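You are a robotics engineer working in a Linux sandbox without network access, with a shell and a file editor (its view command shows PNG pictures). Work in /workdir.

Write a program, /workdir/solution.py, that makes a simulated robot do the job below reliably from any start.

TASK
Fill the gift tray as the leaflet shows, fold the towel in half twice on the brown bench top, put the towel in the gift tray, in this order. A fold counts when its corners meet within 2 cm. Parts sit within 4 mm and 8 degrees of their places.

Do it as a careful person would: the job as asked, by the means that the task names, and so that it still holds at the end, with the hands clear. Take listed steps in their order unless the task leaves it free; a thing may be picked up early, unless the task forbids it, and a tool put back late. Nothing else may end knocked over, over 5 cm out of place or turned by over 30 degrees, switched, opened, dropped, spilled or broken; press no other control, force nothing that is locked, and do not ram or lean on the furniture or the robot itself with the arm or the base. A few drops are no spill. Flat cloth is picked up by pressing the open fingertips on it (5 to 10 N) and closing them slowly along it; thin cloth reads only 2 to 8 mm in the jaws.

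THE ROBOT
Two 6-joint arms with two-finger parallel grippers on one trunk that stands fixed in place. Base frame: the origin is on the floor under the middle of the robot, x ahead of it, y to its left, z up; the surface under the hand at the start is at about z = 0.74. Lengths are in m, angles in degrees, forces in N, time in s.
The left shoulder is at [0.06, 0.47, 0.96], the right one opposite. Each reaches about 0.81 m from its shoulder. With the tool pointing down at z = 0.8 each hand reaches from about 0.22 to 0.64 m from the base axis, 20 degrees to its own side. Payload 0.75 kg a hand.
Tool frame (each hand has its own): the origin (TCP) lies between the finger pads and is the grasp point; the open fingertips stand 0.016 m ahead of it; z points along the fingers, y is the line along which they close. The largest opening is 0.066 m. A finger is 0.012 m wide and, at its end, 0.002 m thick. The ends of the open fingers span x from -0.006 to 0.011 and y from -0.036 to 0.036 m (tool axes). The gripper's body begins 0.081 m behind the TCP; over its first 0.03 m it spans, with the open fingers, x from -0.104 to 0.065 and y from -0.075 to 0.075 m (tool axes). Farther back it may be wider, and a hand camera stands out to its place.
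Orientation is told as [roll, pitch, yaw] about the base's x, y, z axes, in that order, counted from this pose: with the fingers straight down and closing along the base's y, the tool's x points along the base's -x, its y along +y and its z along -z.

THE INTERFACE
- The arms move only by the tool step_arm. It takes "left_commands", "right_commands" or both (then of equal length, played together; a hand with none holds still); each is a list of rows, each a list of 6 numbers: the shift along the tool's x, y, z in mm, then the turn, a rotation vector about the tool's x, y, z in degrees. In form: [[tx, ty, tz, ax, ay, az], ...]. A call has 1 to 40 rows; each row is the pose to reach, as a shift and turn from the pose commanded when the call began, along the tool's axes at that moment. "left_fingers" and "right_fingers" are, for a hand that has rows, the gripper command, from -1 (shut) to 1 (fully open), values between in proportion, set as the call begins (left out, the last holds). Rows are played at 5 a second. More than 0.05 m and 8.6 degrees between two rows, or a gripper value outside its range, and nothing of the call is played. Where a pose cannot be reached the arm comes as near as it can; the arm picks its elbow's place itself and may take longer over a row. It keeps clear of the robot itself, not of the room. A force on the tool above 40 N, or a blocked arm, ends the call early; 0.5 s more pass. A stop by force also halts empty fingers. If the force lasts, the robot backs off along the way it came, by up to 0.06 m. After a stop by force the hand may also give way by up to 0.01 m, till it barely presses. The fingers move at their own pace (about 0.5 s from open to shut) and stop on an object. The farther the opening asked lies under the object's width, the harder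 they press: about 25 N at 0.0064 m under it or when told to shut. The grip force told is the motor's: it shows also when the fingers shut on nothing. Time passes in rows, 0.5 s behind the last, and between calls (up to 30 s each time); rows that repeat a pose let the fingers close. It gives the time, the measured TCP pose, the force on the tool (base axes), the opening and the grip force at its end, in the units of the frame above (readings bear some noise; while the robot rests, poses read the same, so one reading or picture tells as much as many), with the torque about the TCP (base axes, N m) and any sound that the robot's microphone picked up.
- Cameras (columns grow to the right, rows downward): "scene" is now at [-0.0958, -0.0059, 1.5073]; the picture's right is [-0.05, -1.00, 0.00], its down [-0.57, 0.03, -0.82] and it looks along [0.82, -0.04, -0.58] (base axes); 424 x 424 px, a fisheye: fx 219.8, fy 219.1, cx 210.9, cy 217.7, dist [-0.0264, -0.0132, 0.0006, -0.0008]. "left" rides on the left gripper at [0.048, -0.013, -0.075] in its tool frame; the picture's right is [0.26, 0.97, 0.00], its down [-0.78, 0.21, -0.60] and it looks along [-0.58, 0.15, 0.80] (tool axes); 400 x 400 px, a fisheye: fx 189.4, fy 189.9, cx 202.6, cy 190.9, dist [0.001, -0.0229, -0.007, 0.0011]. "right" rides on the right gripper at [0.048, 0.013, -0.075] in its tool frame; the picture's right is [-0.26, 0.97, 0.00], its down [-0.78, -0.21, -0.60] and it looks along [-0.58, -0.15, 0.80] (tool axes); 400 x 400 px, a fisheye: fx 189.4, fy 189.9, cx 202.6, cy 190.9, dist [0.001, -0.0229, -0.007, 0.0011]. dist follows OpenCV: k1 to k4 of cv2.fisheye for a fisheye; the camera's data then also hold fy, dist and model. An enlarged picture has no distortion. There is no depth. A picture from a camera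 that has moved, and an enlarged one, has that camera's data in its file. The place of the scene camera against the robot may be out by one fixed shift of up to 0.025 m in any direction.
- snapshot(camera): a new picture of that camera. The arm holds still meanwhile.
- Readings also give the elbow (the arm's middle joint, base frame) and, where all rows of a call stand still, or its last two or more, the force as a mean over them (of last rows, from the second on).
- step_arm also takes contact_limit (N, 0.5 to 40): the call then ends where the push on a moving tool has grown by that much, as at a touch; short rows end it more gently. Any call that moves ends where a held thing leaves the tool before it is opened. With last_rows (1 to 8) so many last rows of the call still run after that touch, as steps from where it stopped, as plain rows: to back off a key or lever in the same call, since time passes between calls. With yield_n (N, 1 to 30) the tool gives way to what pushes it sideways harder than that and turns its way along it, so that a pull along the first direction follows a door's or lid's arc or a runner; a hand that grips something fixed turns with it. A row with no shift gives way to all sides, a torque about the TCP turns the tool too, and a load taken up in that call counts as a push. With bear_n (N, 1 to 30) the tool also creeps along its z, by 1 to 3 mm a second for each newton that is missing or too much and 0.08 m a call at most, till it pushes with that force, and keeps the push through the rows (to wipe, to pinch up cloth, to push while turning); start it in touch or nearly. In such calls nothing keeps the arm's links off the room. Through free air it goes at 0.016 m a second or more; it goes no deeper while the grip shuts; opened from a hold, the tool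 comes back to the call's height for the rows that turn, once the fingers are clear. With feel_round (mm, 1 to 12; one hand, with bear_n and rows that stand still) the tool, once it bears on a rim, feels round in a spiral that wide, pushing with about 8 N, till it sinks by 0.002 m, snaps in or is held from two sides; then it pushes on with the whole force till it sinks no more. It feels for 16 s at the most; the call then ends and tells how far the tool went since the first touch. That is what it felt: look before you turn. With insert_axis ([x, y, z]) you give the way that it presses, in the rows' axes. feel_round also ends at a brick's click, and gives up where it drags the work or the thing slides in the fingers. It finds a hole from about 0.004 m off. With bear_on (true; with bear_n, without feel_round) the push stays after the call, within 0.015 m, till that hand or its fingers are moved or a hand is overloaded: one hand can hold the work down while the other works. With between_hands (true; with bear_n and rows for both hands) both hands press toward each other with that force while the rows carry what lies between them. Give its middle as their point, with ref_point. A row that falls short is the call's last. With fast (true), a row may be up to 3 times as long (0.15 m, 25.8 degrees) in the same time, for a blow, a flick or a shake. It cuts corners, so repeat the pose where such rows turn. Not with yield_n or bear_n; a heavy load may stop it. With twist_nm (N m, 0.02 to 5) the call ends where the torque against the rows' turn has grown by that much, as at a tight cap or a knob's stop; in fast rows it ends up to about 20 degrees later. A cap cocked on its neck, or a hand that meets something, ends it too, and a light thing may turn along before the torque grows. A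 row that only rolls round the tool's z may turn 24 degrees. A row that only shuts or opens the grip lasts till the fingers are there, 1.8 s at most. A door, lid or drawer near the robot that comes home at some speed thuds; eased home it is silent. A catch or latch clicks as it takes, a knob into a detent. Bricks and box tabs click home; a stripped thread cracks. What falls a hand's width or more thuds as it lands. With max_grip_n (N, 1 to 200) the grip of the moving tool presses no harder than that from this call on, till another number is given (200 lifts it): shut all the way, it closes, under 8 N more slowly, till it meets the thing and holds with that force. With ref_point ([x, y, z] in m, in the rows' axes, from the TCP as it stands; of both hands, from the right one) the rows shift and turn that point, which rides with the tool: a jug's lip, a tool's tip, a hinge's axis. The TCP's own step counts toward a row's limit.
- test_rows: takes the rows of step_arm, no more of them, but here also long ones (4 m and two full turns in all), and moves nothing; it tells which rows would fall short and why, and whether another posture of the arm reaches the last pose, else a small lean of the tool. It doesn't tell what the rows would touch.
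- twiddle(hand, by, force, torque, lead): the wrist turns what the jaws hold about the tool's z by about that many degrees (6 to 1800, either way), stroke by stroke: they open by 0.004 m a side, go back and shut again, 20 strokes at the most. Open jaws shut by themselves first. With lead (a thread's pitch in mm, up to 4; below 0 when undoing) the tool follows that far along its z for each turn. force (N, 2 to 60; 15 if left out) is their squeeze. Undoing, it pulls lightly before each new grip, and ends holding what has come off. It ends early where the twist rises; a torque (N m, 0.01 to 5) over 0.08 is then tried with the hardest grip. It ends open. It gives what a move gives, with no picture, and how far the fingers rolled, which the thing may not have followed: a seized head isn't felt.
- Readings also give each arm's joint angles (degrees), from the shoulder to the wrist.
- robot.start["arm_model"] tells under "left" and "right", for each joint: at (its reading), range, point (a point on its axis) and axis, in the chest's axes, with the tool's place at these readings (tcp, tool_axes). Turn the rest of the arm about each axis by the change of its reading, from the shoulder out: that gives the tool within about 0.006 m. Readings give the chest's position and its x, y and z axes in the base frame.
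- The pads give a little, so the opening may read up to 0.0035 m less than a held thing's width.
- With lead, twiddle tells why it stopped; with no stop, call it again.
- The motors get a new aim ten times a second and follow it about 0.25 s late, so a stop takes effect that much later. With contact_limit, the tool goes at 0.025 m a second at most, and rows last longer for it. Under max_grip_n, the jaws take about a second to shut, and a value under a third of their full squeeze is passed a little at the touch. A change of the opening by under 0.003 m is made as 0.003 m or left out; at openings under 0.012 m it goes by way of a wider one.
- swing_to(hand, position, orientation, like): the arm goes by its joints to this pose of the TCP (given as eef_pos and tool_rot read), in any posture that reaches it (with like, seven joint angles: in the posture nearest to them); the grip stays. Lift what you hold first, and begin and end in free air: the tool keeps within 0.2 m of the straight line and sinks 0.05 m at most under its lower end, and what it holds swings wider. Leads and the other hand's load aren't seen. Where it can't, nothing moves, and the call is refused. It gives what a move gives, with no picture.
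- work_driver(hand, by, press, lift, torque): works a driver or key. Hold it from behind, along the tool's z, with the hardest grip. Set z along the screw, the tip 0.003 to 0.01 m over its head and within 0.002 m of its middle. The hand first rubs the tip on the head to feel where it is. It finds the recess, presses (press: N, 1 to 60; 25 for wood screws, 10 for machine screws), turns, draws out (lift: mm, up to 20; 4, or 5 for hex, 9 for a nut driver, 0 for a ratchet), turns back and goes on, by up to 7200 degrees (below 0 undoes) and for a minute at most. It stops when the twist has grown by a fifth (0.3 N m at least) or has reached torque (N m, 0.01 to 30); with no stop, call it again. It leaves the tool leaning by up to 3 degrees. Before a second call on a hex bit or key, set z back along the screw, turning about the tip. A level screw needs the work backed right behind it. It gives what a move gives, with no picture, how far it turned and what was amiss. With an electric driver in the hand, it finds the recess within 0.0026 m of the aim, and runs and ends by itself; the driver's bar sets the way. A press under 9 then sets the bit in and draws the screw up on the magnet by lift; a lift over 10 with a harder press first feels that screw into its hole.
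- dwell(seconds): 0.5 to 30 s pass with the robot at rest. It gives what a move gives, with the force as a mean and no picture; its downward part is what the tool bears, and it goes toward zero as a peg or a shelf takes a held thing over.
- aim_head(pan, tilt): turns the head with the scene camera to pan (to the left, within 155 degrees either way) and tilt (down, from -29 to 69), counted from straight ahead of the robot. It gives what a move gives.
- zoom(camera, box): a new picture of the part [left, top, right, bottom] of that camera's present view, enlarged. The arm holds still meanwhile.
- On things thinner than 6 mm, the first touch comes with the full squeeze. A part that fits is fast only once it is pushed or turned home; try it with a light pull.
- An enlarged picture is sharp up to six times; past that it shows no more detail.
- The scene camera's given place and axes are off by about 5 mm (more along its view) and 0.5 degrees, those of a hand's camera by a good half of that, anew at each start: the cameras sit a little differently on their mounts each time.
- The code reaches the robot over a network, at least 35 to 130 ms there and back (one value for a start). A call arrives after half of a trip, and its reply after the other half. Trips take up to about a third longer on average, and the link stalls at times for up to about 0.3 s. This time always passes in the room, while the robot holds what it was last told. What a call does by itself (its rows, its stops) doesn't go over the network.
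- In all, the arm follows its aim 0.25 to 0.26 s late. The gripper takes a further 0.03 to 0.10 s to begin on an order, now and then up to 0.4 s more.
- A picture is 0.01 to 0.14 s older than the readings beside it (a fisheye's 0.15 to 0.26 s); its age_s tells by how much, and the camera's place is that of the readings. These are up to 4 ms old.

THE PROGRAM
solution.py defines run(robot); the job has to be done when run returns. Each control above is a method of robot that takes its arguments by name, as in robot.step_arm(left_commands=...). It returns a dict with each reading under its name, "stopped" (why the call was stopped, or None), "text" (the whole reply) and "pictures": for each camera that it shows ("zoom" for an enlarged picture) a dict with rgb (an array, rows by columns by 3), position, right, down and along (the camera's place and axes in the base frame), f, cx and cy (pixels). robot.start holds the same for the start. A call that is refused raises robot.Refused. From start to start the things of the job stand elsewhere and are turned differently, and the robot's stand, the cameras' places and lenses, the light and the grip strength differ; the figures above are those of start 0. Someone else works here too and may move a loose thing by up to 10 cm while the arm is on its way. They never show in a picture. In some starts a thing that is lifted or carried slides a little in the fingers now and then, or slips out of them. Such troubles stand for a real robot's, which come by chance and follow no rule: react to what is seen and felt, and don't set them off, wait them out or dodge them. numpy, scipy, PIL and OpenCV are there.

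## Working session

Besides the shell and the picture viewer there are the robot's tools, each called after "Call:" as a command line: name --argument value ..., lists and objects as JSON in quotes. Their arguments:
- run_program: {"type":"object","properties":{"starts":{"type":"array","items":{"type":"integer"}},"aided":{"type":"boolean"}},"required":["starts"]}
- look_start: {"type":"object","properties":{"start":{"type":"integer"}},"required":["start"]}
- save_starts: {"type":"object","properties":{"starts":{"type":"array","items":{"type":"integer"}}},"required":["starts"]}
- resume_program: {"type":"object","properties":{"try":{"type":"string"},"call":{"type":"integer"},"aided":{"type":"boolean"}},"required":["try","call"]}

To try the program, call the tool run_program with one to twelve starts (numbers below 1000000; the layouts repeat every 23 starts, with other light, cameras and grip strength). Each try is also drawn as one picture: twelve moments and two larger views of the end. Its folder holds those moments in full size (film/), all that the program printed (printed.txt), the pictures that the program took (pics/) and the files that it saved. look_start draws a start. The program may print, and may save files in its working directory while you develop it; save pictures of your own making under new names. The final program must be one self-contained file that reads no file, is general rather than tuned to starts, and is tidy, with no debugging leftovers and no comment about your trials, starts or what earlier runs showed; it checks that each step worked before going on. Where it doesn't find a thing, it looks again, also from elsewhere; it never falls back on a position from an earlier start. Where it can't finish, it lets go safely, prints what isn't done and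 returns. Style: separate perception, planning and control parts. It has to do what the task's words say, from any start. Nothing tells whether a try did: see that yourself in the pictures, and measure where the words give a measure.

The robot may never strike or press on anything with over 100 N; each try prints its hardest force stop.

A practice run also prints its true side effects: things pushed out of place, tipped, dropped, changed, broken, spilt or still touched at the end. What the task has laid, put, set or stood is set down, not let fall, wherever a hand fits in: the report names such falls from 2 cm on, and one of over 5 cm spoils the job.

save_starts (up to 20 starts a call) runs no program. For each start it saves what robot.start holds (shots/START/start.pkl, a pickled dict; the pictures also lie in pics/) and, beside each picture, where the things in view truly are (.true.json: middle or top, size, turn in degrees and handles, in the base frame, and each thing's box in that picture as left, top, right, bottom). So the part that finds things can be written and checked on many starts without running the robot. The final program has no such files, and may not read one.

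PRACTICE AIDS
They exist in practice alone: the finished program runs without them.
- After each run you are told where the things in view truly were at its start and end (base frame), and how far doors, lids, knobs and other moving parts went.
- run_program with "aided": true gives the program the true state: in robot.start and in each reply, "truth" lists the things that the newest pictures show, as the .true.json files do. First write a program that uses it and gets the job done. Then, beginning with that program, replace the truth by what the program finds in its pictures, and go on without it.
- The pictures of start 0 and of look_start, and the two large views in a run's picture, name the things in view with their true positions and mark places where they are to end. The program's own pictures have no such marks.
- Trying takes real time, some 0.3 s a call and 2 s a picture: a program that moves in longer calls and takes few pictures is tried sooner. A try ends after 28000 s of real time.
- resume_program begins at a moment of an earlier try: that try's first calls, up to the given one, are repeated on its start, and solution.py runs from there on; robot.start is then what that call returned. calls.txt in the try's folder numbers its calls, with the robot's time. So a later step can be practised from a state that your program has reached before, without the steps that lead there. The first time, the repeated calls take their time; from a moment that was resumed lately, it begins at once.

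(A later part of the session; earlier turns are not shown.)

```bash
cd /workdir && wc -l src/*.py && cat src/75_folding.py
```

```text
    15 src/00_head.py
   127 src/10_geometry.py
   400 src/20_models.py
   364 src/30_perception.py
    72 src/35_calibration.py
   205 src/37_cloth.py
   312 src/50_planning.py
   330 src/55_cloth_plans.py
   180 src/60_control.py
   121 src/62_cloth_hands.py
   182 src/65_looking.py
   274 src/70_filling.py
   230 src/75_folding.py
     8 src/90_run.py
     4 src/98_resume.py
   150 src/99_dev.py
  2974 total


# ======================================================================================
# The job: folding the towel and laying it in the tray
# ======================================================================================

def found(corner):
    if corner is None:
        raise Setback("the towel's corner is not where it should be")
    return corner


class Folding:
    """Folds the towel in half twice and lays it in the tray."""

    def __init__(self, place):
        self.place, self.room, self.arms, self.eyes = place, place.room, place.arms, place.eyes
        self.hands = ClothHands(place)
        self.folds, self.yaw = 0, 0.0

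    def outline(self, around=None, height=0.004):
        """The towel's outline in a close view of these points, or of wherever it is."""
        if around is None:
            around = Outline(self.eyes.glance("scene")).points
        bounds = box_corners(np.min(around, axis=0) - [0.05, 0.05, 0.0],
                             np.max(around, axis=0) + [0.05, 0.05, 0.02])
        outline = Outline(self.eyes.close_up("scene", bounds), height)
        check_towel()
        return outline

    def hem_at(self, site):
        """The short edge that lies about at a site, or None."""
        around = apply(site, box_corners([-0.04, -0.17, 0.0], [0.15, 0.17, 0.0]))
        hems = [hem for hem in self.outline(around).hems()
                if np.linalg.norm(hem.middle - site[:3, 3]) < 0.12
                and abs(wrap(hem.facing - yaw_of(site))) < 0.6]
        note("hem", [(h.start[:2] * 1000, h.end[:2] * 1000, round(h.length, 3), round(np.degrees(h.facing))) for h in hems])
        return hems[0] if hems else None

    def outline_near(self, camera, point, height=0.004):
        view = (self.eyes.close_up(camera, point + 0.1 * circle(4)) if camera == "scene"
                else self.eyes.glance(camera))
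        check_towel()
        return Outline(view, height, point)

    def corner_near(self, camera, point, inward, doubt):
        """The corner of one layer that a camera sees within `doubt` of a point, or None."""
        corners = self.outline_near(camera, point).corners()
        note("corner", camera, point[:2] * 1000, round(np.degrees(inward)), [(c.point[:2] * 1000, round(np.degrees(c.inward)), round(np.degrees(c.skew))) for c in corners])
        return min((corner for corner in corners if np.linalg.norm(corner.point - point) < doubt
                    and abs(wrap(corner.inward - inward)) < 0.8),
                   key=lambda corner: np.linalg.norm(corner.point - point), default=None)

    def stack_near(self, camera, point, inward, height):
        """The place of a corner of several layers that a camera sees near a point, or None."""
        corner = self.outline_near(camera, point, height).stacked_corner(point, inward, 0.028)
        note("corner stack", camera, point[:2] * 1000, corner if corner is None else corner[:2] * 1000)
        return corner

    def approach(self, hand, point, inward, height=0.07, doubt=0.03):
        """Brings a hand over the corner of one layer that lies about at a point. Returns that corner."""
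        self.hands.hover(hand, ONE_LAYER.hold(point, inward), ONE_LAYER.opening, height)
        return found(self.corner_near(hand, point, inward, doubt))

    def nip(self, hand, point, inward):
        """Takes the corner of one layer that lies about at a point."""
        self.hands.take(hand, ONE_LAYER.hold(self.approach(hand, point, inward).point, inward), ONE_LAYER)

    def nip_square(self, hand, square):
        """Takes the hand's corner of the square's left side."""
        pinch, (index, inward) = SIDE_PINCHES[hand], TAKEN[hand]
        point, inward = square.corners[index], square.yaw + inward
        self.hands.hover(hand, pinch.hold(point, inward, True), pinch.opening, 0.07)
        self.hands.take(hand, pinch.hold(found(self.stack_near(hand, point, inward, 0.008)), inward, True), pinch)

    def take_hem(self, outline):
        """Takes a short edge by both its corners."""
        hems = outline.hems(whole=False)
        note("hems", [(h.start[:2] * 1000, h.end[:2] * 1000, round(h.length, 3), round(np.degrees(h.facing))) for h in hems])
        if not hems:
            raise Setback("no short edge of the towel lies open")
        hem = hems[0]
        drag = plan_drag(self.room, hem, hem.start + 0.25 * heading(hem.facing))
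        self.nip("left", hem.start, hem.facing - np.pi / 4)
        self.hands.carry([{"left": drag}], 0.012)
        way = drag.ridge + np.pi / 4
        point, inward = drag.point - 0.02 * UP + 0.235 * heading(way), way + 0.7 * np.pi
        corner = self.approach("right", point, inward, 0.13, 0.1)
        self.nip("right", corner.point, corner.inward)

    def hang(self, site):
        """Lifts the towel by its short edge till it hangs free over the site."""
        start = levelled(Hem(*map(self.hands.tips, HANDS)).site)
        change = difference(site, start)
        keys = [hem_holds(nudged(start, share * change + [0, aside, 0, 0, 0, 0]), 0.0, height)
                for share, aside, height in ((0.0, 0.03, 0.12), (0.25, 0.05, 0.25), (0.6, 0.04, 0.38))]
        self.hands.carry([*keys, hem_holds(site, *HANGING)], 0.018)

    def lay_half(self, site):
        """Lays the lower half of the towel on the bench. Returns its short edge."""
        aim = site @ frame([-0.03, -0.015, 0.0])
        self.hang(aim)
        for attempt in range(3):
            self.hands.carry([hem_holds(aim, *key) for key in LAYING])
            landed = self.hem_at(site)
            cost = np.inf if landed is None else site_cost(self.room, landed.site)
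            note("site", site[:2, 3] * 1000, np.degrees(yaw_of(site)), "cost", cost, site_cost(self.room, site))
            if cost < site_cost(self.room, site) + 1.5 * 2 ** attempt:
                return landed
            before = aim
            if landed is not None:
                aim = nudged(aim, 0.8 * difference(site, landed.site))
            self.hands.carry([hem_holds(before, *LAYING[2]), hem_holds(before, *LAYING[1]),
                              hem_holds(aim, *HANGING)])
        raise Setback("the towel's lower edge does not come to lie where it can be folded")

    def fold_once(self, outline):
        """Lays half of the towel down and brings the other short edge onto its short edge."""
        site = plan_site(self.room)
        self.take_hem(outline)
        hem = self.lay_half(site)
        self.hands.carry([landing_holds(hem, *key) for key in RETURNING[:2]])
        ends = {"left": hem.start, "right": hem.end}
        for hand, end in ends.items():
            corner = self.corner_near(hand, end, hem.facing - SIDE[hand] * np.pi / 4, 0.025)
            ends[hand] = end if corner is None else corner.point
        hem = Hem(*ends.values())
        self.hands.carry([landing_holds(hem, *key) for key in RETURNING[2:]], 0.012)
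        stat(self, "land1", hem.facing)
        self.hands.let_go(landing_holds(hem, *RETURNING[-1]),
                          {hand: hem.facing + SIDE[hand] * 0.75 * np.pi for hand in HANDS}, (0.016, 0.032))
        self.folds, self.yaw = 1, hem.facing

    def turn(self, square, goal):
        """Slides the square to a pose under the fingertips of both hands."""
        for hand, hold in turning_holds(square.pose, goal, 0.0, 0.008).items():
            self.hands.hover(hand, hold, 0.012, 0.05)
            self.arms.sink(hand, self.hands.pose(hand, hold), (0.025, 0.01, 0.0))
        self.hands.sweep([turning_holds(square.pose, goal, share, 0.008)
                          for share in (0.25, 0.5, 0.75, 1.0)], 0.008)
        self.yaw = yaw_of(goal)
        self.hands.sweep([turning_holds(square.pose, goal, 1.0, height) for height in (0.03, 0.07)], 0.012)

    def fold_again(self, square):
        """Brings the square's left side over to its right side."""
        for hand in ("right", "left"):
            self.nip_square(hand, square)
        stat(self, "nipped", square.yaw)
        span = np.linalg.norm(self.hands.tips("left") - self.hands.tips("right")) + 0.002
        square = square.moved_to(square.pose @ frame([-0.005, 0.012, 0.0]))
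        self.hands.carry([side_holds(square, span, *key) for key in RAISING], 0.012)
        for hand in ("right", "left"):
            index, inward = MET[hand]
            seen = self.stack_near(hand, square.corners[index], square.yaw + inward, 0.007)
            if seen is not None:
                square.corners[index] = seen
        stat(self, "raised", square.yaw)
        self.hands.carry([side_holds(square, span, *key) for key in LOWERING], 0.012)
        stat(self, "land2", square.yaw)
        self.hands.let_go(side_holds(square, span, *LOWERING[-1]),
                          {"right": square.yaw - np.radians(130), "left": square.yaw - np.radians(50)},
                          (0.018, 0.032))
        self.folds, self.yaw = 2, square.yaw

    def deliver(self, packet):
        """Takes the packet by its loose corners and pulls it into the tray over an end wall."""
        corner = frame(packet.corners[1], about_z(packet.yaw))
        self.eyes.find_tray()
        entry = plan_entry(self.room, corner)
        if entry is None:
            raise Setback("the right hand cannot take the towel into the tray")
        note("entry", entry.goal[:2] * 1000, np.degrees(entry.tail), entry.flip)
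        self.hands.hover("right", FOUR_LAYERS.hold(*scoop_line(corner), entry.flip), FULL_OPENING, 0.08)
        corner[:3, 3] = found(self.stack_near("right", packet.corners[1], packet.yaw + np.pi / 4, 0.009))
        start, tail = scoop_line(corner)
        self.hands.take("right", FOUR_LAYERS.hold(start, tail, entry.flip), FOUR_LAYERS)
        stat(self, "scooped", packet.yaw)
        self.hands.carry([trailing_hold(start, tail, entry.flip, *key) for key in (
            (0.055, 0.05, 25), (0.08, 0.14, 25), (0.10, 0.28, 15), (0.08, CARRYING_HEIGHT, 0))])
        self.arms.follow({"right": joint_line("right", self.arms.joints("right"), self.room.calibration.joints(
            "right", self.hands.pose("right", entry.key(*ENTERING[0])["right"])), 0.015)})
        self.hands.carry([entry.key(*key) for key in ENTERING[1:2]])
        self.eyes.close_up("scene", self.eyes.around(TRAY, 0.05))
        self.hands.carry([entry.key(*key) for key in ENTERING[2:]], 0.014)
        stat(self, "land3", entry.tail - TRAILING)
        self.hands.let_go(entry.key(*ENTERING[-1]), {"right": entry.tail + np.pi}, (0.022, 0.034))
        self.yaw = entry.tail - TRAILING

    def run(self):
        persist(self.work, self.recover, 6)

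    def work(self):
        """Looks at the towel and takes the step that its shape calls for, till it lies in the tray."""
        for _ in range(10):
            self.place.park(*HANDS)
            outline = self.outline(height=0.004 + 0.005 * self.folds)
            sheet = outline.sheet(self.yaw)
            note("SHAPE", self.folds, round(outline.area, 4), sheet and (sheet.corners[:, :2].ravel() * 1000, sheet.sides * 1000, round(np.degrees(sheet.yaw))))
            if self.folds == 2 and bay_excess(self.room, outline.points) < 0.1:
                stat(self, "end", self.yaw)
                note("bay", bay_excess(self.room, outline.points))
                return
            if self.folds == 2 and sheet and sheet.fits(PACKET):
                stat(self, "packet", sheet.yaw)
                self.deliver(sheet)
            elif self.folds and sheet and sheet.fits(SQUARE):
                stat(self, "square", sheet.yaw)
                self.folds, goal = 1, plan_square(self.room)
                if goal is None:
                    raise Defeat("the bench has no room for the second fold")
                note("cost", square_cost(self.room, sheet), square_cost(self.room, square_at(goal)), 1000 * difference(sheet.pose, goal))
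                if square_cost(self.room, sheet) < square_cost(self.room, square_at(goal)) + 0.8:
                    self.fold_again(sheet)
                else:
                    self.turn(sheet, goal)
            else:
                if self.folds:
                    stat(self, "odd", self.yaw)
                    raise Defeat("odd shape")
                self.folds = 0
                self.fold_once(outline)
        raise Defeat("the towel does not come to lie as it should")

    def recover(self):
        """Lowers what the hands hold to the bench and lets it go."""
        holding = [hand for hand in HANDS if self.hands.holds(hand)]
        if holding:
            self.hands.put_down(holding)
        for hand in HANDS:
            self.place.back_off(hand)
```

```bash
cd /workdir && cat src/55_cloth_plans.py src/62_cloth_hands.py
```

```text
# ======================================================================================
# Planning: holding and carrying cloth
# ======================================================================================

FINGERTIPS = np.array([[0.010, 0.0, 0.016], [-0.004, 0.0, 0.018]])


@dataclass
class Hold:
    """Where the fingertips are, and the bearing of the ridge of cloth between them.

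    The fingers `slant` toward the left of the ridge, which makes the left one the higher.
    To get within reach the tool may lean on top of that; if `strict`, only along the ridge.
    """
    point: np.ndarray
    ridge: float
    slant: float = 0.0
    strict: bool = False

    def moved(self, shift):
        return dataclasses.replace(self, point=self.point + shift)

    def flipped(self, flip=True):
        """The same hold with the hand turned half round."""
        return dataclasses.replace(self, ridge=self.ridge + np.pi, slant=-self.slant) if flip else self


@dataclass
class Pinch:
    """A way to take a corner: one finger comes down `depth` inside it, the other outside.

    The inner finger stands higher by `rise`. Where there are `scooping` openings, it stays in
    place and pins a stack of the height `pinned` while the outer finger slides under it.
    """
    depth: float
    opening: float
    thickness: float
    rise: float
    scooping: tuple = ()
    pinned: float = 0.0

    def hold(self, corner, inward, flip=False):
        return Hold(corner + (self.depth - self.opening / 2) * heading(inward) + self.rise / 2 * UP,
                    inward - np.pi / 2, np.arcsin(self.rise / self.opening), True).flipped(flip)

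    def cost(self, room, hand, corner, inward, flip):
        """The cost of the pinch's first and last hold."""
        last = dataclasses.replace(self, opening=self.scooping[-1], rise=self.pinned) if self.scooping else self
        return holds_cost(room, *({hand: pinch.hold(corner, inward, flip)} for pinch in (self, last))) / 2


ONE_LAYER = Pinch(depth=0.034, opening=0.046, thickness=0.0, rise=0.0032)
CREASE = Pinch(depth=0.040, opening=0.054, thickness=0.006, rise=0.0038)
TWO_LAYERS = Pinch(depth=0.046, opening=0.062, thickness=0.006, rise=0.007,
                   scooping=(0.043, 0.028, 0.016), pinned=0.005)
FOUR_LAYERS = Pinch(depth=0.050, opening=0.066, thickness=0.008, rise=0.0135,
                    scooping=(0.05, 0.036, 0.022), pinned=0.0105)


def tips_of(tool):
    """The point under the middle of the fingertips, level with their lowest end."""
    tips = apply(tool, FINGERTIPS)
    return np.r_[tips[:, :2].mean(0), tips[:, 2].min()]


def on_tips(point, axes):
    return frame(point - tips_of(frame(axes=axes)), axes)


def body_gap(room, hand, joints):
    """The gap of an arm that holds cloth; the robot wants extra room over its own stand."""
    x, _, z = apply(room.calibration.tool(hand, joints), HAND_BODY).T
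    return min(room.arm_gap(hand, joints, HAND_BODY), np.maximum(x - 0.185, z - 0.83).min())


def plan_hold(room, hand, hold):
    """The least strained tool pose for a hold, and its cost, which is inf if there is none."""
    radial = bearing(hold.point - CHAINS[hand].shoulder)
    height = hold.point[2] - BENCH_Z
    slanting = rotation(hold.slant * heading(hold.ridge))
    best = None, np.inf
    for swerve in [hold.ridge - radial] if hold.strict else np.radians([0, 30, -30, 60, -60, 90]):
        extra = 0.0 if hold.strict else 0.05 * swerve ** 2
        if best[1] < extra + 0.25:
            break
        options = []
        for lean in np.radians(np.arange(-45, 47 + 35 * ramp(height, 0.04, 0.11), 3.0)):
            pose = on_tips(hold.point, slanting @ tool_axes(radial + swerve, lean,
                                                            hold.ridge - radial - swerve))
            joints = room.calibration.joints(hand, pose)
            reach = CHAINS[hand].margin(joints)
            if reach > 0.03:
                options.append((extra + 0.2 * lean ** 2 + 4 * max(0.0, 0.35 - reach) ** 2
                                + 30 * max(0.0, 0.1 - reach), pose, joints))
        for cost, pose, joints in sorted(options, key=lambda option: option[0]):
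            if cost < best[1]:
                gap = body_gap(room, hand, joints)
                cost += 60 * max(0.0, 0.02 - gap) if gap > 0.005 else np.inf
                best = min(best, (pose, cost), key=lambda option: option[1])
    return best


def holds_cost(room, *keys):
    """The summed cost of keys, each of which gives a hold for one hand or both."""
    cost = 0.0
    for hand, hold in itertools.chain(*(key.items() for key in keys)):
        cost += plan_hold(room, hand, hold)[1] if cost < np.inf else 0.0
    return cost


def plan_sweep(room, tools, keys, step):
    """For each hand, rows of joint angles from its tool pose through its holds, or None.

    The hands pass their holds at the same moments. Between two holds a tool goes straight,
    unless that is out of reach; then the arm goes by its joints.
    """
    ways = {hand: [tools[hand], *(plan_hold(room, hand, key[hand])[0] for key in keys)]
            for hand in keys[0]}
    if any(pose is None for way in ways.values() for pose in way):
        return None
    moves = np.array([[difference(b, a) for a, b in itertools.pairwise(way)] for way in ways.values()])
    marks = np.r_[0.0, np.cumsum((np.linalg.norm(moves[..., :3], axis=2) + 1e-6
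                                  + 0.15 * np.linalg.norm(moves[..., 3:], axis=2)).max(0))]
    stations = np.interp(eased(int(marks[-1] / step) + 2) * marks[-1], marks, np.arange(len(marks)))
    paths = {hand: [] for hand in ways}
    for (hand, way), index in itertools.product(ways.items(), range(len(keys))):
        shares = stations[(stations > index) & (stations <= index + 1)] - index
        change = difference(way[index + 1], way[index])
        start, end = (room.calibration.joints(hand, pose) for pose in way[index:index + 2])
        rows = [room.calibration.joints(hand, nudged(way[index], share * change)) for share in shares]
        if (min(map(CHAINS[hand].margin, [end, *rows])) < 0.02
                or np.abs(np.diff([start, *rows, end], axis=0)).max() > 0.5):
            rows = [start + share * (end - start) for share in shares]
        paths[hand] += rows
    return paths


# ======================================================================================
# Planning: the two folds and the way into the tray
# ======================================================================================

HEM_SPREAD = 0.110

# The first fold, as (ahead, height) of the hands from where the lower short edge is laid:
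# the towel hangs, that edge is dragged till it trails, half of the towel is laid down, and
# the other half is brought back over it.
HANGING = (-0.09, 0.505)
LAYING = ((-0.07, 0.465), (0.0, 0.458), (0.07, 0.45), (0.16, 0.345), (0.26, 0.229))
RETURNING = ((0.17, 0.195), (0.10, 0.12), (0.05, 0.06), (0.025, 0.02))

# Each hand lands this far ahead and to the left of that. The second fold pushes the inner
# layer out, so the first lays that layer a little ahead and to the right.
LANDING = {"left": (0.011, -0.019), "right": (-0.003, 0.012)}

# The second fold, as (aside, height, turn, slant) from the square's right side.
RAISING = ((0.185, 0.05, -35, 0), (0.16, 0.08, -18, 10), (0.125, 0.095, 0, 25))
LOWERING = ((0.087, 0.082, 15, 35), (0.056, 0.055, 30, 35), (0.035, 0.026, 40, 30))
SIDE_INSET, SIDE_SPAN = 0.026, 0.2

# For each hand, the square's corners that it takes and lands on, and the bearings into them.
TAKEN = {"right": (0, -np.pi / 4), "left": (3, -3 * np.pi / 4)}
MET = {"right": (1, np.pi / 4), "left": (2, 3 * np.pi / 4)}
SIDE_PINCHES = {"right": TWO_LAYERS, "left": CREASE}

# The packet trails from a point near its loose corners, a little askew of its long sides.
# It is pulled in over the tray's end wall, as (short of the goal, height, slant).
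GRIP_INSET, TRAILING = np.array([0.043, 0.044, 0.0]), np.radians(14.0)
CARRYING_HEIGHT = 0.39
BAY_HALF = np.array([0.088, 0.156])
ENTERING = ((0.30, CARRYING_HEIGHT, -20), (0.30, 0.26, -35), (0.29, 0.225, -35), (0.25, 0.21, -35),
            (0.19, 0.185, -30), (0.12, 0.135, -20), (0.06, 0.085, -10), (-0.005, 0.05, 0),
            (0.0, 0.015, 5))


def hem_holds(site, ahead, height):
    """Both hands at the corners of a short edge, `ahead` of a site along its x."""
    return {hand: Hold(apply(site, [ahead, SIDE[hand] * HEM_SPREAD, height]),
                       yaw_of(site) - np.pi / 2 - SIDE[hand] * np.pi / 4) for hand in HANDS}


def landing_holds(hem, ahead, height):
    """Each hand `ahead` of its corner of a short edge that lies on the bench."""
    return {hand: dataclasses.replace(hold, point=corner + about_z(hem.facing) @ [
        ahead + LANDING[hand][0], LANDING[hand][1], height])
            for (hand, hold), corner in zip(hem_holds(hem.site, ahead, height).items(), (hem.start, hem.end))}


def side_holds(square, span, aside, height, turn, slant):
    """Both hands, `span` apart, on the square's left side, which is `aside` of its right side."""
    near, far = square.corners[1:3]
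    side = frame(near, about_z(bearing(far - near)))
    yaw, turn = yaw_of(side), np.radians(turn)
    return {"right": Hold(apply(side, [SIDE_INSET, aside, height]), yaw - turn, np.radians(slant)),
            "left": Hold(apply(side, [SIDE_INSET + span, aside, height]), yaw + turn)}


def turning_holds(start, goal, share, height):
    """Both hands on the square's diagonal, when it has gone a share of the way between two poses."""
    change = difference(goal, start)
    pose = nudged(start, share * change)
    reach = 0.075 + 0.002 * share
    return {hand: Hold(apply(pose, [SIDE[hand] * reach, SIDE[hand] * reach, height]),
                       bearing(start[:3, 3] - CHAINS[hand].shoulder) + (share - 0.5) * change[5])
            for hand in HANDS}


def trailing_hold(point, tail, flip, short, height, slant):
    """The hold on a packet that trails toward the bearing `tail`, `short` of a point."""
    return {"right": Hold(point + short * heading(tail) + height * UP, tail - np.pi / 2,
                          np.radians(slant)).flipped(flip)}


def scoop_line(corner):
    """Where and toward which bearing the fingers get under a packet's near right corner."""
    tail = yaw_of(corner) + TRAILING
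    return apply(corner, GRIP_INSET) - FOUR_LAYERS.depth * heading(tail), tail


def square_at(pose):
    return Sheet(apply(pose, np.array([[-1, 1, 0], [-1, -1, 0], [1, -1, 0], [1, 1, 0]]) * [*SQUARE, 0] / 2))


def crowding(room, square):
    """The cost of a square's nearness to the things on the bench and to its edge."""
    rim = np.vstack([between(a, b, 9) for a, b in zip(square.corners, np.roll(square.corners, 1, axis=0))])
    return 60 * (max(0.0, 0.03 - room.thing_gap(rim + 0.01 * UP))
                 + max(0.0, room.bench_edge + 0.022 - rim[:, 0].min()))


def site_cost(room, site):
    """The cost of finishing the first fold once the towel's lower edge lies at this site."""
    return (crowding(room, square_at(site @ frame([SQUARE[0] / 2, 0.0, 0.0])))
            + holds_cost(room, hem_holds(site, *RETURNING[0]), hem_holds(site, *RETURNING[-1])))


def plan_site(room):
    """Where the towel's lower edge is best laid, given that it may land a little off."""
    def cost(site):
        return (holds_cost(room, hem_holds(site, LAYING[-1][0] - 0.03, LAYING[-1][1]))
                + sum(site_cost(room, shifted(site, [error, error, 0.0])) for error in (0.01, -0.01)) / 2)

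    near = max(0.30, room.bench_edge + 0.035)
    return min((frame([near + np.sin(turn) * TOWEL_WIDTH / 2, y, BENCH_Z], about_z(turn))
                for turn in np.radians([20, 12]) for y in (0.06, 0.04, 0.08)), key=cost)


def square_cost(room, square, limit=np.inf):
    """The cost of folding a square where it lies and of taking the packet up; inf from `limit` on."""
    def parts():
        yield crowding(room, square)
        for hand, (index, inward) in TAKEN.items():
            yield 2 * SIDE_PINCHES[hand].cost(room, hand, square.corners[index], square.yaw + inward, True)
        yield holds_cost(room, side_holds(square, SIDE_SPAN, *LOWERING[-1]))
        line = scoop_line(frame(square.corners[1], about_z(square.yaw)))
        yield min(FOUR_LAYERS.cost(room, "right", *line, flip) for flip in (False, True))

    total = 0.0
    for part in parts():
        total += part
        if total >= limit:
            return np.inf
    return total


def plan_square(room):
    """The pose in which the square is best folded again, or None."""
    best, least = None, np.inf
    for yaw, y, x in itertools.product(np.radians([58, 50, 66, 42]), (0.04, 0.06, 0.02, 0.08, 0.1), (0.0, 0.02)):
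        pose = (frame([x + max(0.275, room.bench_edge + 0.025), y, BENCH_Z], about_z(yaw))
                @ frame([SQUARE[0] / 2, -SQUARE[1] / 2, 0.0]))
        cost = square_cost(room, square_at(pose), least)
        if cost < least:
            best, least = pose, cost
    return best


def plan_drag(room, hem, anchor):
    """The hold to which the left hand drags a hem's start, so that the right reaches its end.

    The flat end of the towel swings round so that its long edge points away from the `anchor`.
    """
    best, least = None, np.inf
    for x, y, turn in itertools.product((0.235, 0.265, 0.295), np.arange(-0.08, 0.11, 0.03), (0.0, 0.5)):
        point = np.array([x, y, BENCH_Z])
        way = bearing(point - anchor) + np.pi / 2
        drag = Hold(point + 0.02 * UP, way - np.pi / 4 - turn)
        pose, cost = plan_hold(room, "left", drag)
        cost += 0.3 * np.linalg.norm(point - hem.start) + 0.1 * turn
        if cost < least:
            crowded = room.beside("left", room.calibration.joints("left", pose))
            cost += holds_cost(crowded, *({"right": ONE_LAYER.hold(
                point + 0.2 * heading(way + error) + height * UP, way + error + 0.7 * np.pi)}
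                for error, height in ((-0.1, 0.0), (0.1, 0.0), (0.0, 0.1))))
        if cost < least:
            best, least = drag, cost
    return best


@dataclass
class Entry:
    """A way into the tray: the grip ends at `goal`, and the packet trails toward `tail`."""
    goal: np.ndarray
    tail: float
    flip: bool

    def key(self, short, height, slant):
        return trailing_hold(self.goal, self.tail, self.flip, short, height, slant)


def bay_excess(room, points):
    """How far the farthest of the points lies outside the tray's empty bay."""
    return float((np.abs(apply(inverse(room.poses[TRAY]), points) - TRAY.BAY)[:, :2] - BAY_HALF).max())


def plan_entry(room, corner):
    """The best way to take the packet with this near right corner into the tray, or None."""
    best, least = None, np.inf
    for flip, end in itertools.product((False, True), (-1, 1)):
        bay = levelled(room.poses[TRAY] @ frame(TRAY.BAY, about_z(end * np.pi / 2)))
        entry = Entry(apply(bay, GRIP_INSET - [0.128, 0.066, 0.0]), yaw_of(bay) + TRAILING, flip)
        hanging = entry.goal + ENTERING[0][0] * heading(entry.tail) + np.vstack(
            [0.05 * circle(8) + height * UP for height in (0.07, 0.15, 0.22)])
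        cost = (100 * max(0.0, 0.02 - room.gap(hanging, [TRAY, *PARTS]))
                + FOUR_LAYERS.cost(room, "right", *scoop_line(corner), flip)
                + holds_cost(room, *(entry.key(*key) for key in ENTERING)))
        if cost < least:
            best, least = entry, cost
    return best


class ClothHands:
    """Pinches cloth up, carries it and lets it go."""

    def __init__(self, place):
        self.place, self.room, self.arms = place, place.room, place.arms

    def tips(self, hand):
        return tips_of(self.arms.tool(hand))

    def holds(self, hand):
        return 0.0012 < self.arms.opening(hand) < 0.03

    def pose(self, hand, hold):
        pose = plan_hold(self.place.room_for(hand), hand, hold)[0]
        if pose is None:
            raise Setback(f"the {hand} hand does not reach the towel")
        return pose

    def hover(self, hand, hold, opening, height):
        """Brings the open hand over a hold, leaning further if that is too high for it."""
        pose = shifted(self.pose(hand, hold), height * UP)
        if self.room.reach(hand, pose) < 0.05 or body_gap(
                self.place.room_for(hand), hand, self.room.calibration.joints(hand, pose)) < 0.02:
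            pose = self.pose(hand, hold.moved(height * UP))
        self.place.travel(hand, pose, opening)

    def _pressing(self, hand):
        return {"bear_n": 6.5, "insert_axis": (self.arms.tool(hand)[:3, :3].T @ -UP).tolist()}

    def ease_off(self, hand, height):
        """Lifts a hand that has pressed. Pressing leaves its command in doubt, which a swing mends."""
        self.glide({hand: shifted(self.arms.tool(hand), height * UP)}, 0.008)
        self.arms.swing(hand, self.arms.tool(hand))

    def press(self, hand, hold, pinch):
        """Presses the open fingertips on the cloth and the bench."""
        pose = self.pose(hand, hold)
        across = heading(hold.ridge + np.pi / 2)
        aim = shifted(pose, 0.002 * unit((CHAINS[hand].shoulder - hold.point) * [1.0, 1.0, 0.0]))
        self.arms.sink(hand, aim, (0.04 + pinch.thickness,))
        for attempt in range(3):
            self.arms.sink(hand, aim, (0.022 + pinch.thickness, 0.007 + pinch.thickness / 2))
            self.arms.grip({hand: pinch.opening}, 7, **self._pressing(hand))
            drift = (self.arms.tool(hand) - pose)[:3, 3] @ across
            note("  pressed", hand, 1000 * drift, 1000 * (self.tips(hand) - hold.point), "tilt", np.degrees(np.arccos(-pose[2, 2])), "reach", np.degrees(self.room.reach(hand, pose)))
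            if abs(drift) < 0.006 or attempt == 2:
                break
            self.ease_off(hand, 0.03)
            aim = shifted(aim, -0.8 * drift * across)

    def scoop(self, hand, hold, pinch):
        """Slides the outer finger under a stack, which the inner one keeps pinned."""
        side, axes = np.sign(hold.slant), self.arms.tool(hand)[:3, :3]
        inward = side * heading(hold.ridge + np.pi / 2)
        pin = self.tips(hand) + pinch.opening / 2 * np.cos(hold.slant) * inward
        for opening in pinch.scooping:
            slant = side * np.arcsin(pinch.pinned / opening)
            point = pin - opening / 2 * np.cos(slant) * inward
            point[2] = self.tips(hand)[2]
            path = pose_line(self.arms.tool(hand), on_tips(
                point, rotation((slant - hold.slant) * heading(hold.ridge)) @ axes), 0.01)
            with contextlib.suppress(Slip):
                self.arms.trace({hand: path + path[-1:] * 4}, {hand: opening}, True, **self._pressing(hand))

    def shut(self, hand):
        """Shuts the pressing fingers along the cloth, and lifts them a little."""
        self.arms.grip({hand: 0.0}, 7, max_grip_n=40, **self._pressing(hand))
        note("  pinched", hand, self.arms.opening(hand))
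        self.ease_off(hand, 0.014)
        if not self.holds(hand):
            raise Setback(f"the {hand} hand did not get hold of the towel")

    def take(self, hand, hold, pinch):
        self.press(hand, hold, pinch)
        self.scoop(hand, hold, pinch)
        self.shut(hand)

    def sweep(self, keys, step=0.015):
        """Takes the hands through their holds."""
        paths = plan_sweep(self.room, {hand: self.arms.tool(hand) for hand in keys[0]}, keys, step)
        if paths is None:
            raise Setback("the hands cannot take the towel that way")
        self.arms.follow(paths)
        note("  at", [(round(np.degrees(min(map(CHAINS[h].margin, paths[h])))), self.arms.opening(h), (1000 * (self.tips(h) - [0, 0, BENCH_Z])).round().astype(int).tolist()) for h in paths])

    def carry(self, keys, step=0.015):
        self.sweep(keys, step)
        if not all(map(self.holds, keys[0])):
            raise Setback("the towel slipped from the fingers")

    def glide(self, poses, step, openings=None):
        """Takes the hands straight to tool poses, or as near as they reach."""
        self.arms.follow({hand: [CHAINS[hand].limited(self.room.calibration.joints(hand, each))
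                                 for each in pose_line(self.arms.tool(hand), pose, step)]
                          for hand, pose in poses.items()}, openings)

    def let_go(self, key, outward, openings):
        """Opens the hands by steps, their inner fingers staying put, so that the corners fall outward.

        `outward` gives for each hand the bearing from its inner finger to its outer one.
        """
        poses = {hand: self.pose(hand, hold) for hand, hold in key.items()}
        shut = {hand: self.arms.opening(hand) for hand in key}
        for opening in openings:
            shifts = {hand: (opening - shut[hand]) / 2 * heading(outward[hand]) for hand in key}
            self.glide({hand: shifted(poses[hand], shifts[hand]) for hand in key}, 0.004,
                       dict.fromkeys(key, opening))
            note("  open", [(1000 * difference(self.arms.tool(h), shifted(poses[h], shifts[h])))[:3] for h in key])
        self.sweep([{hand: hold.moved(shifts[hand] + lift * UP) for hand, hold in key.items()}
                    for lift in (0.025, 0.09)], 0.012)

    def put_down(self, hands):
        """Lowers the hands straight to the bench and opens them."""
        key = {}
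        for hand in hands:
            point, across = self.tips(hand), self.arms.tool(hand)[:3, 1]
            key[hand] = Hold(np.r_[point[:2], BENCH_Z + 0.03], bearing(across) - np.pi / 2)
        self.sweep([key])
        self.arms.grip(dict.fromkeys(hands, 0.04))
```

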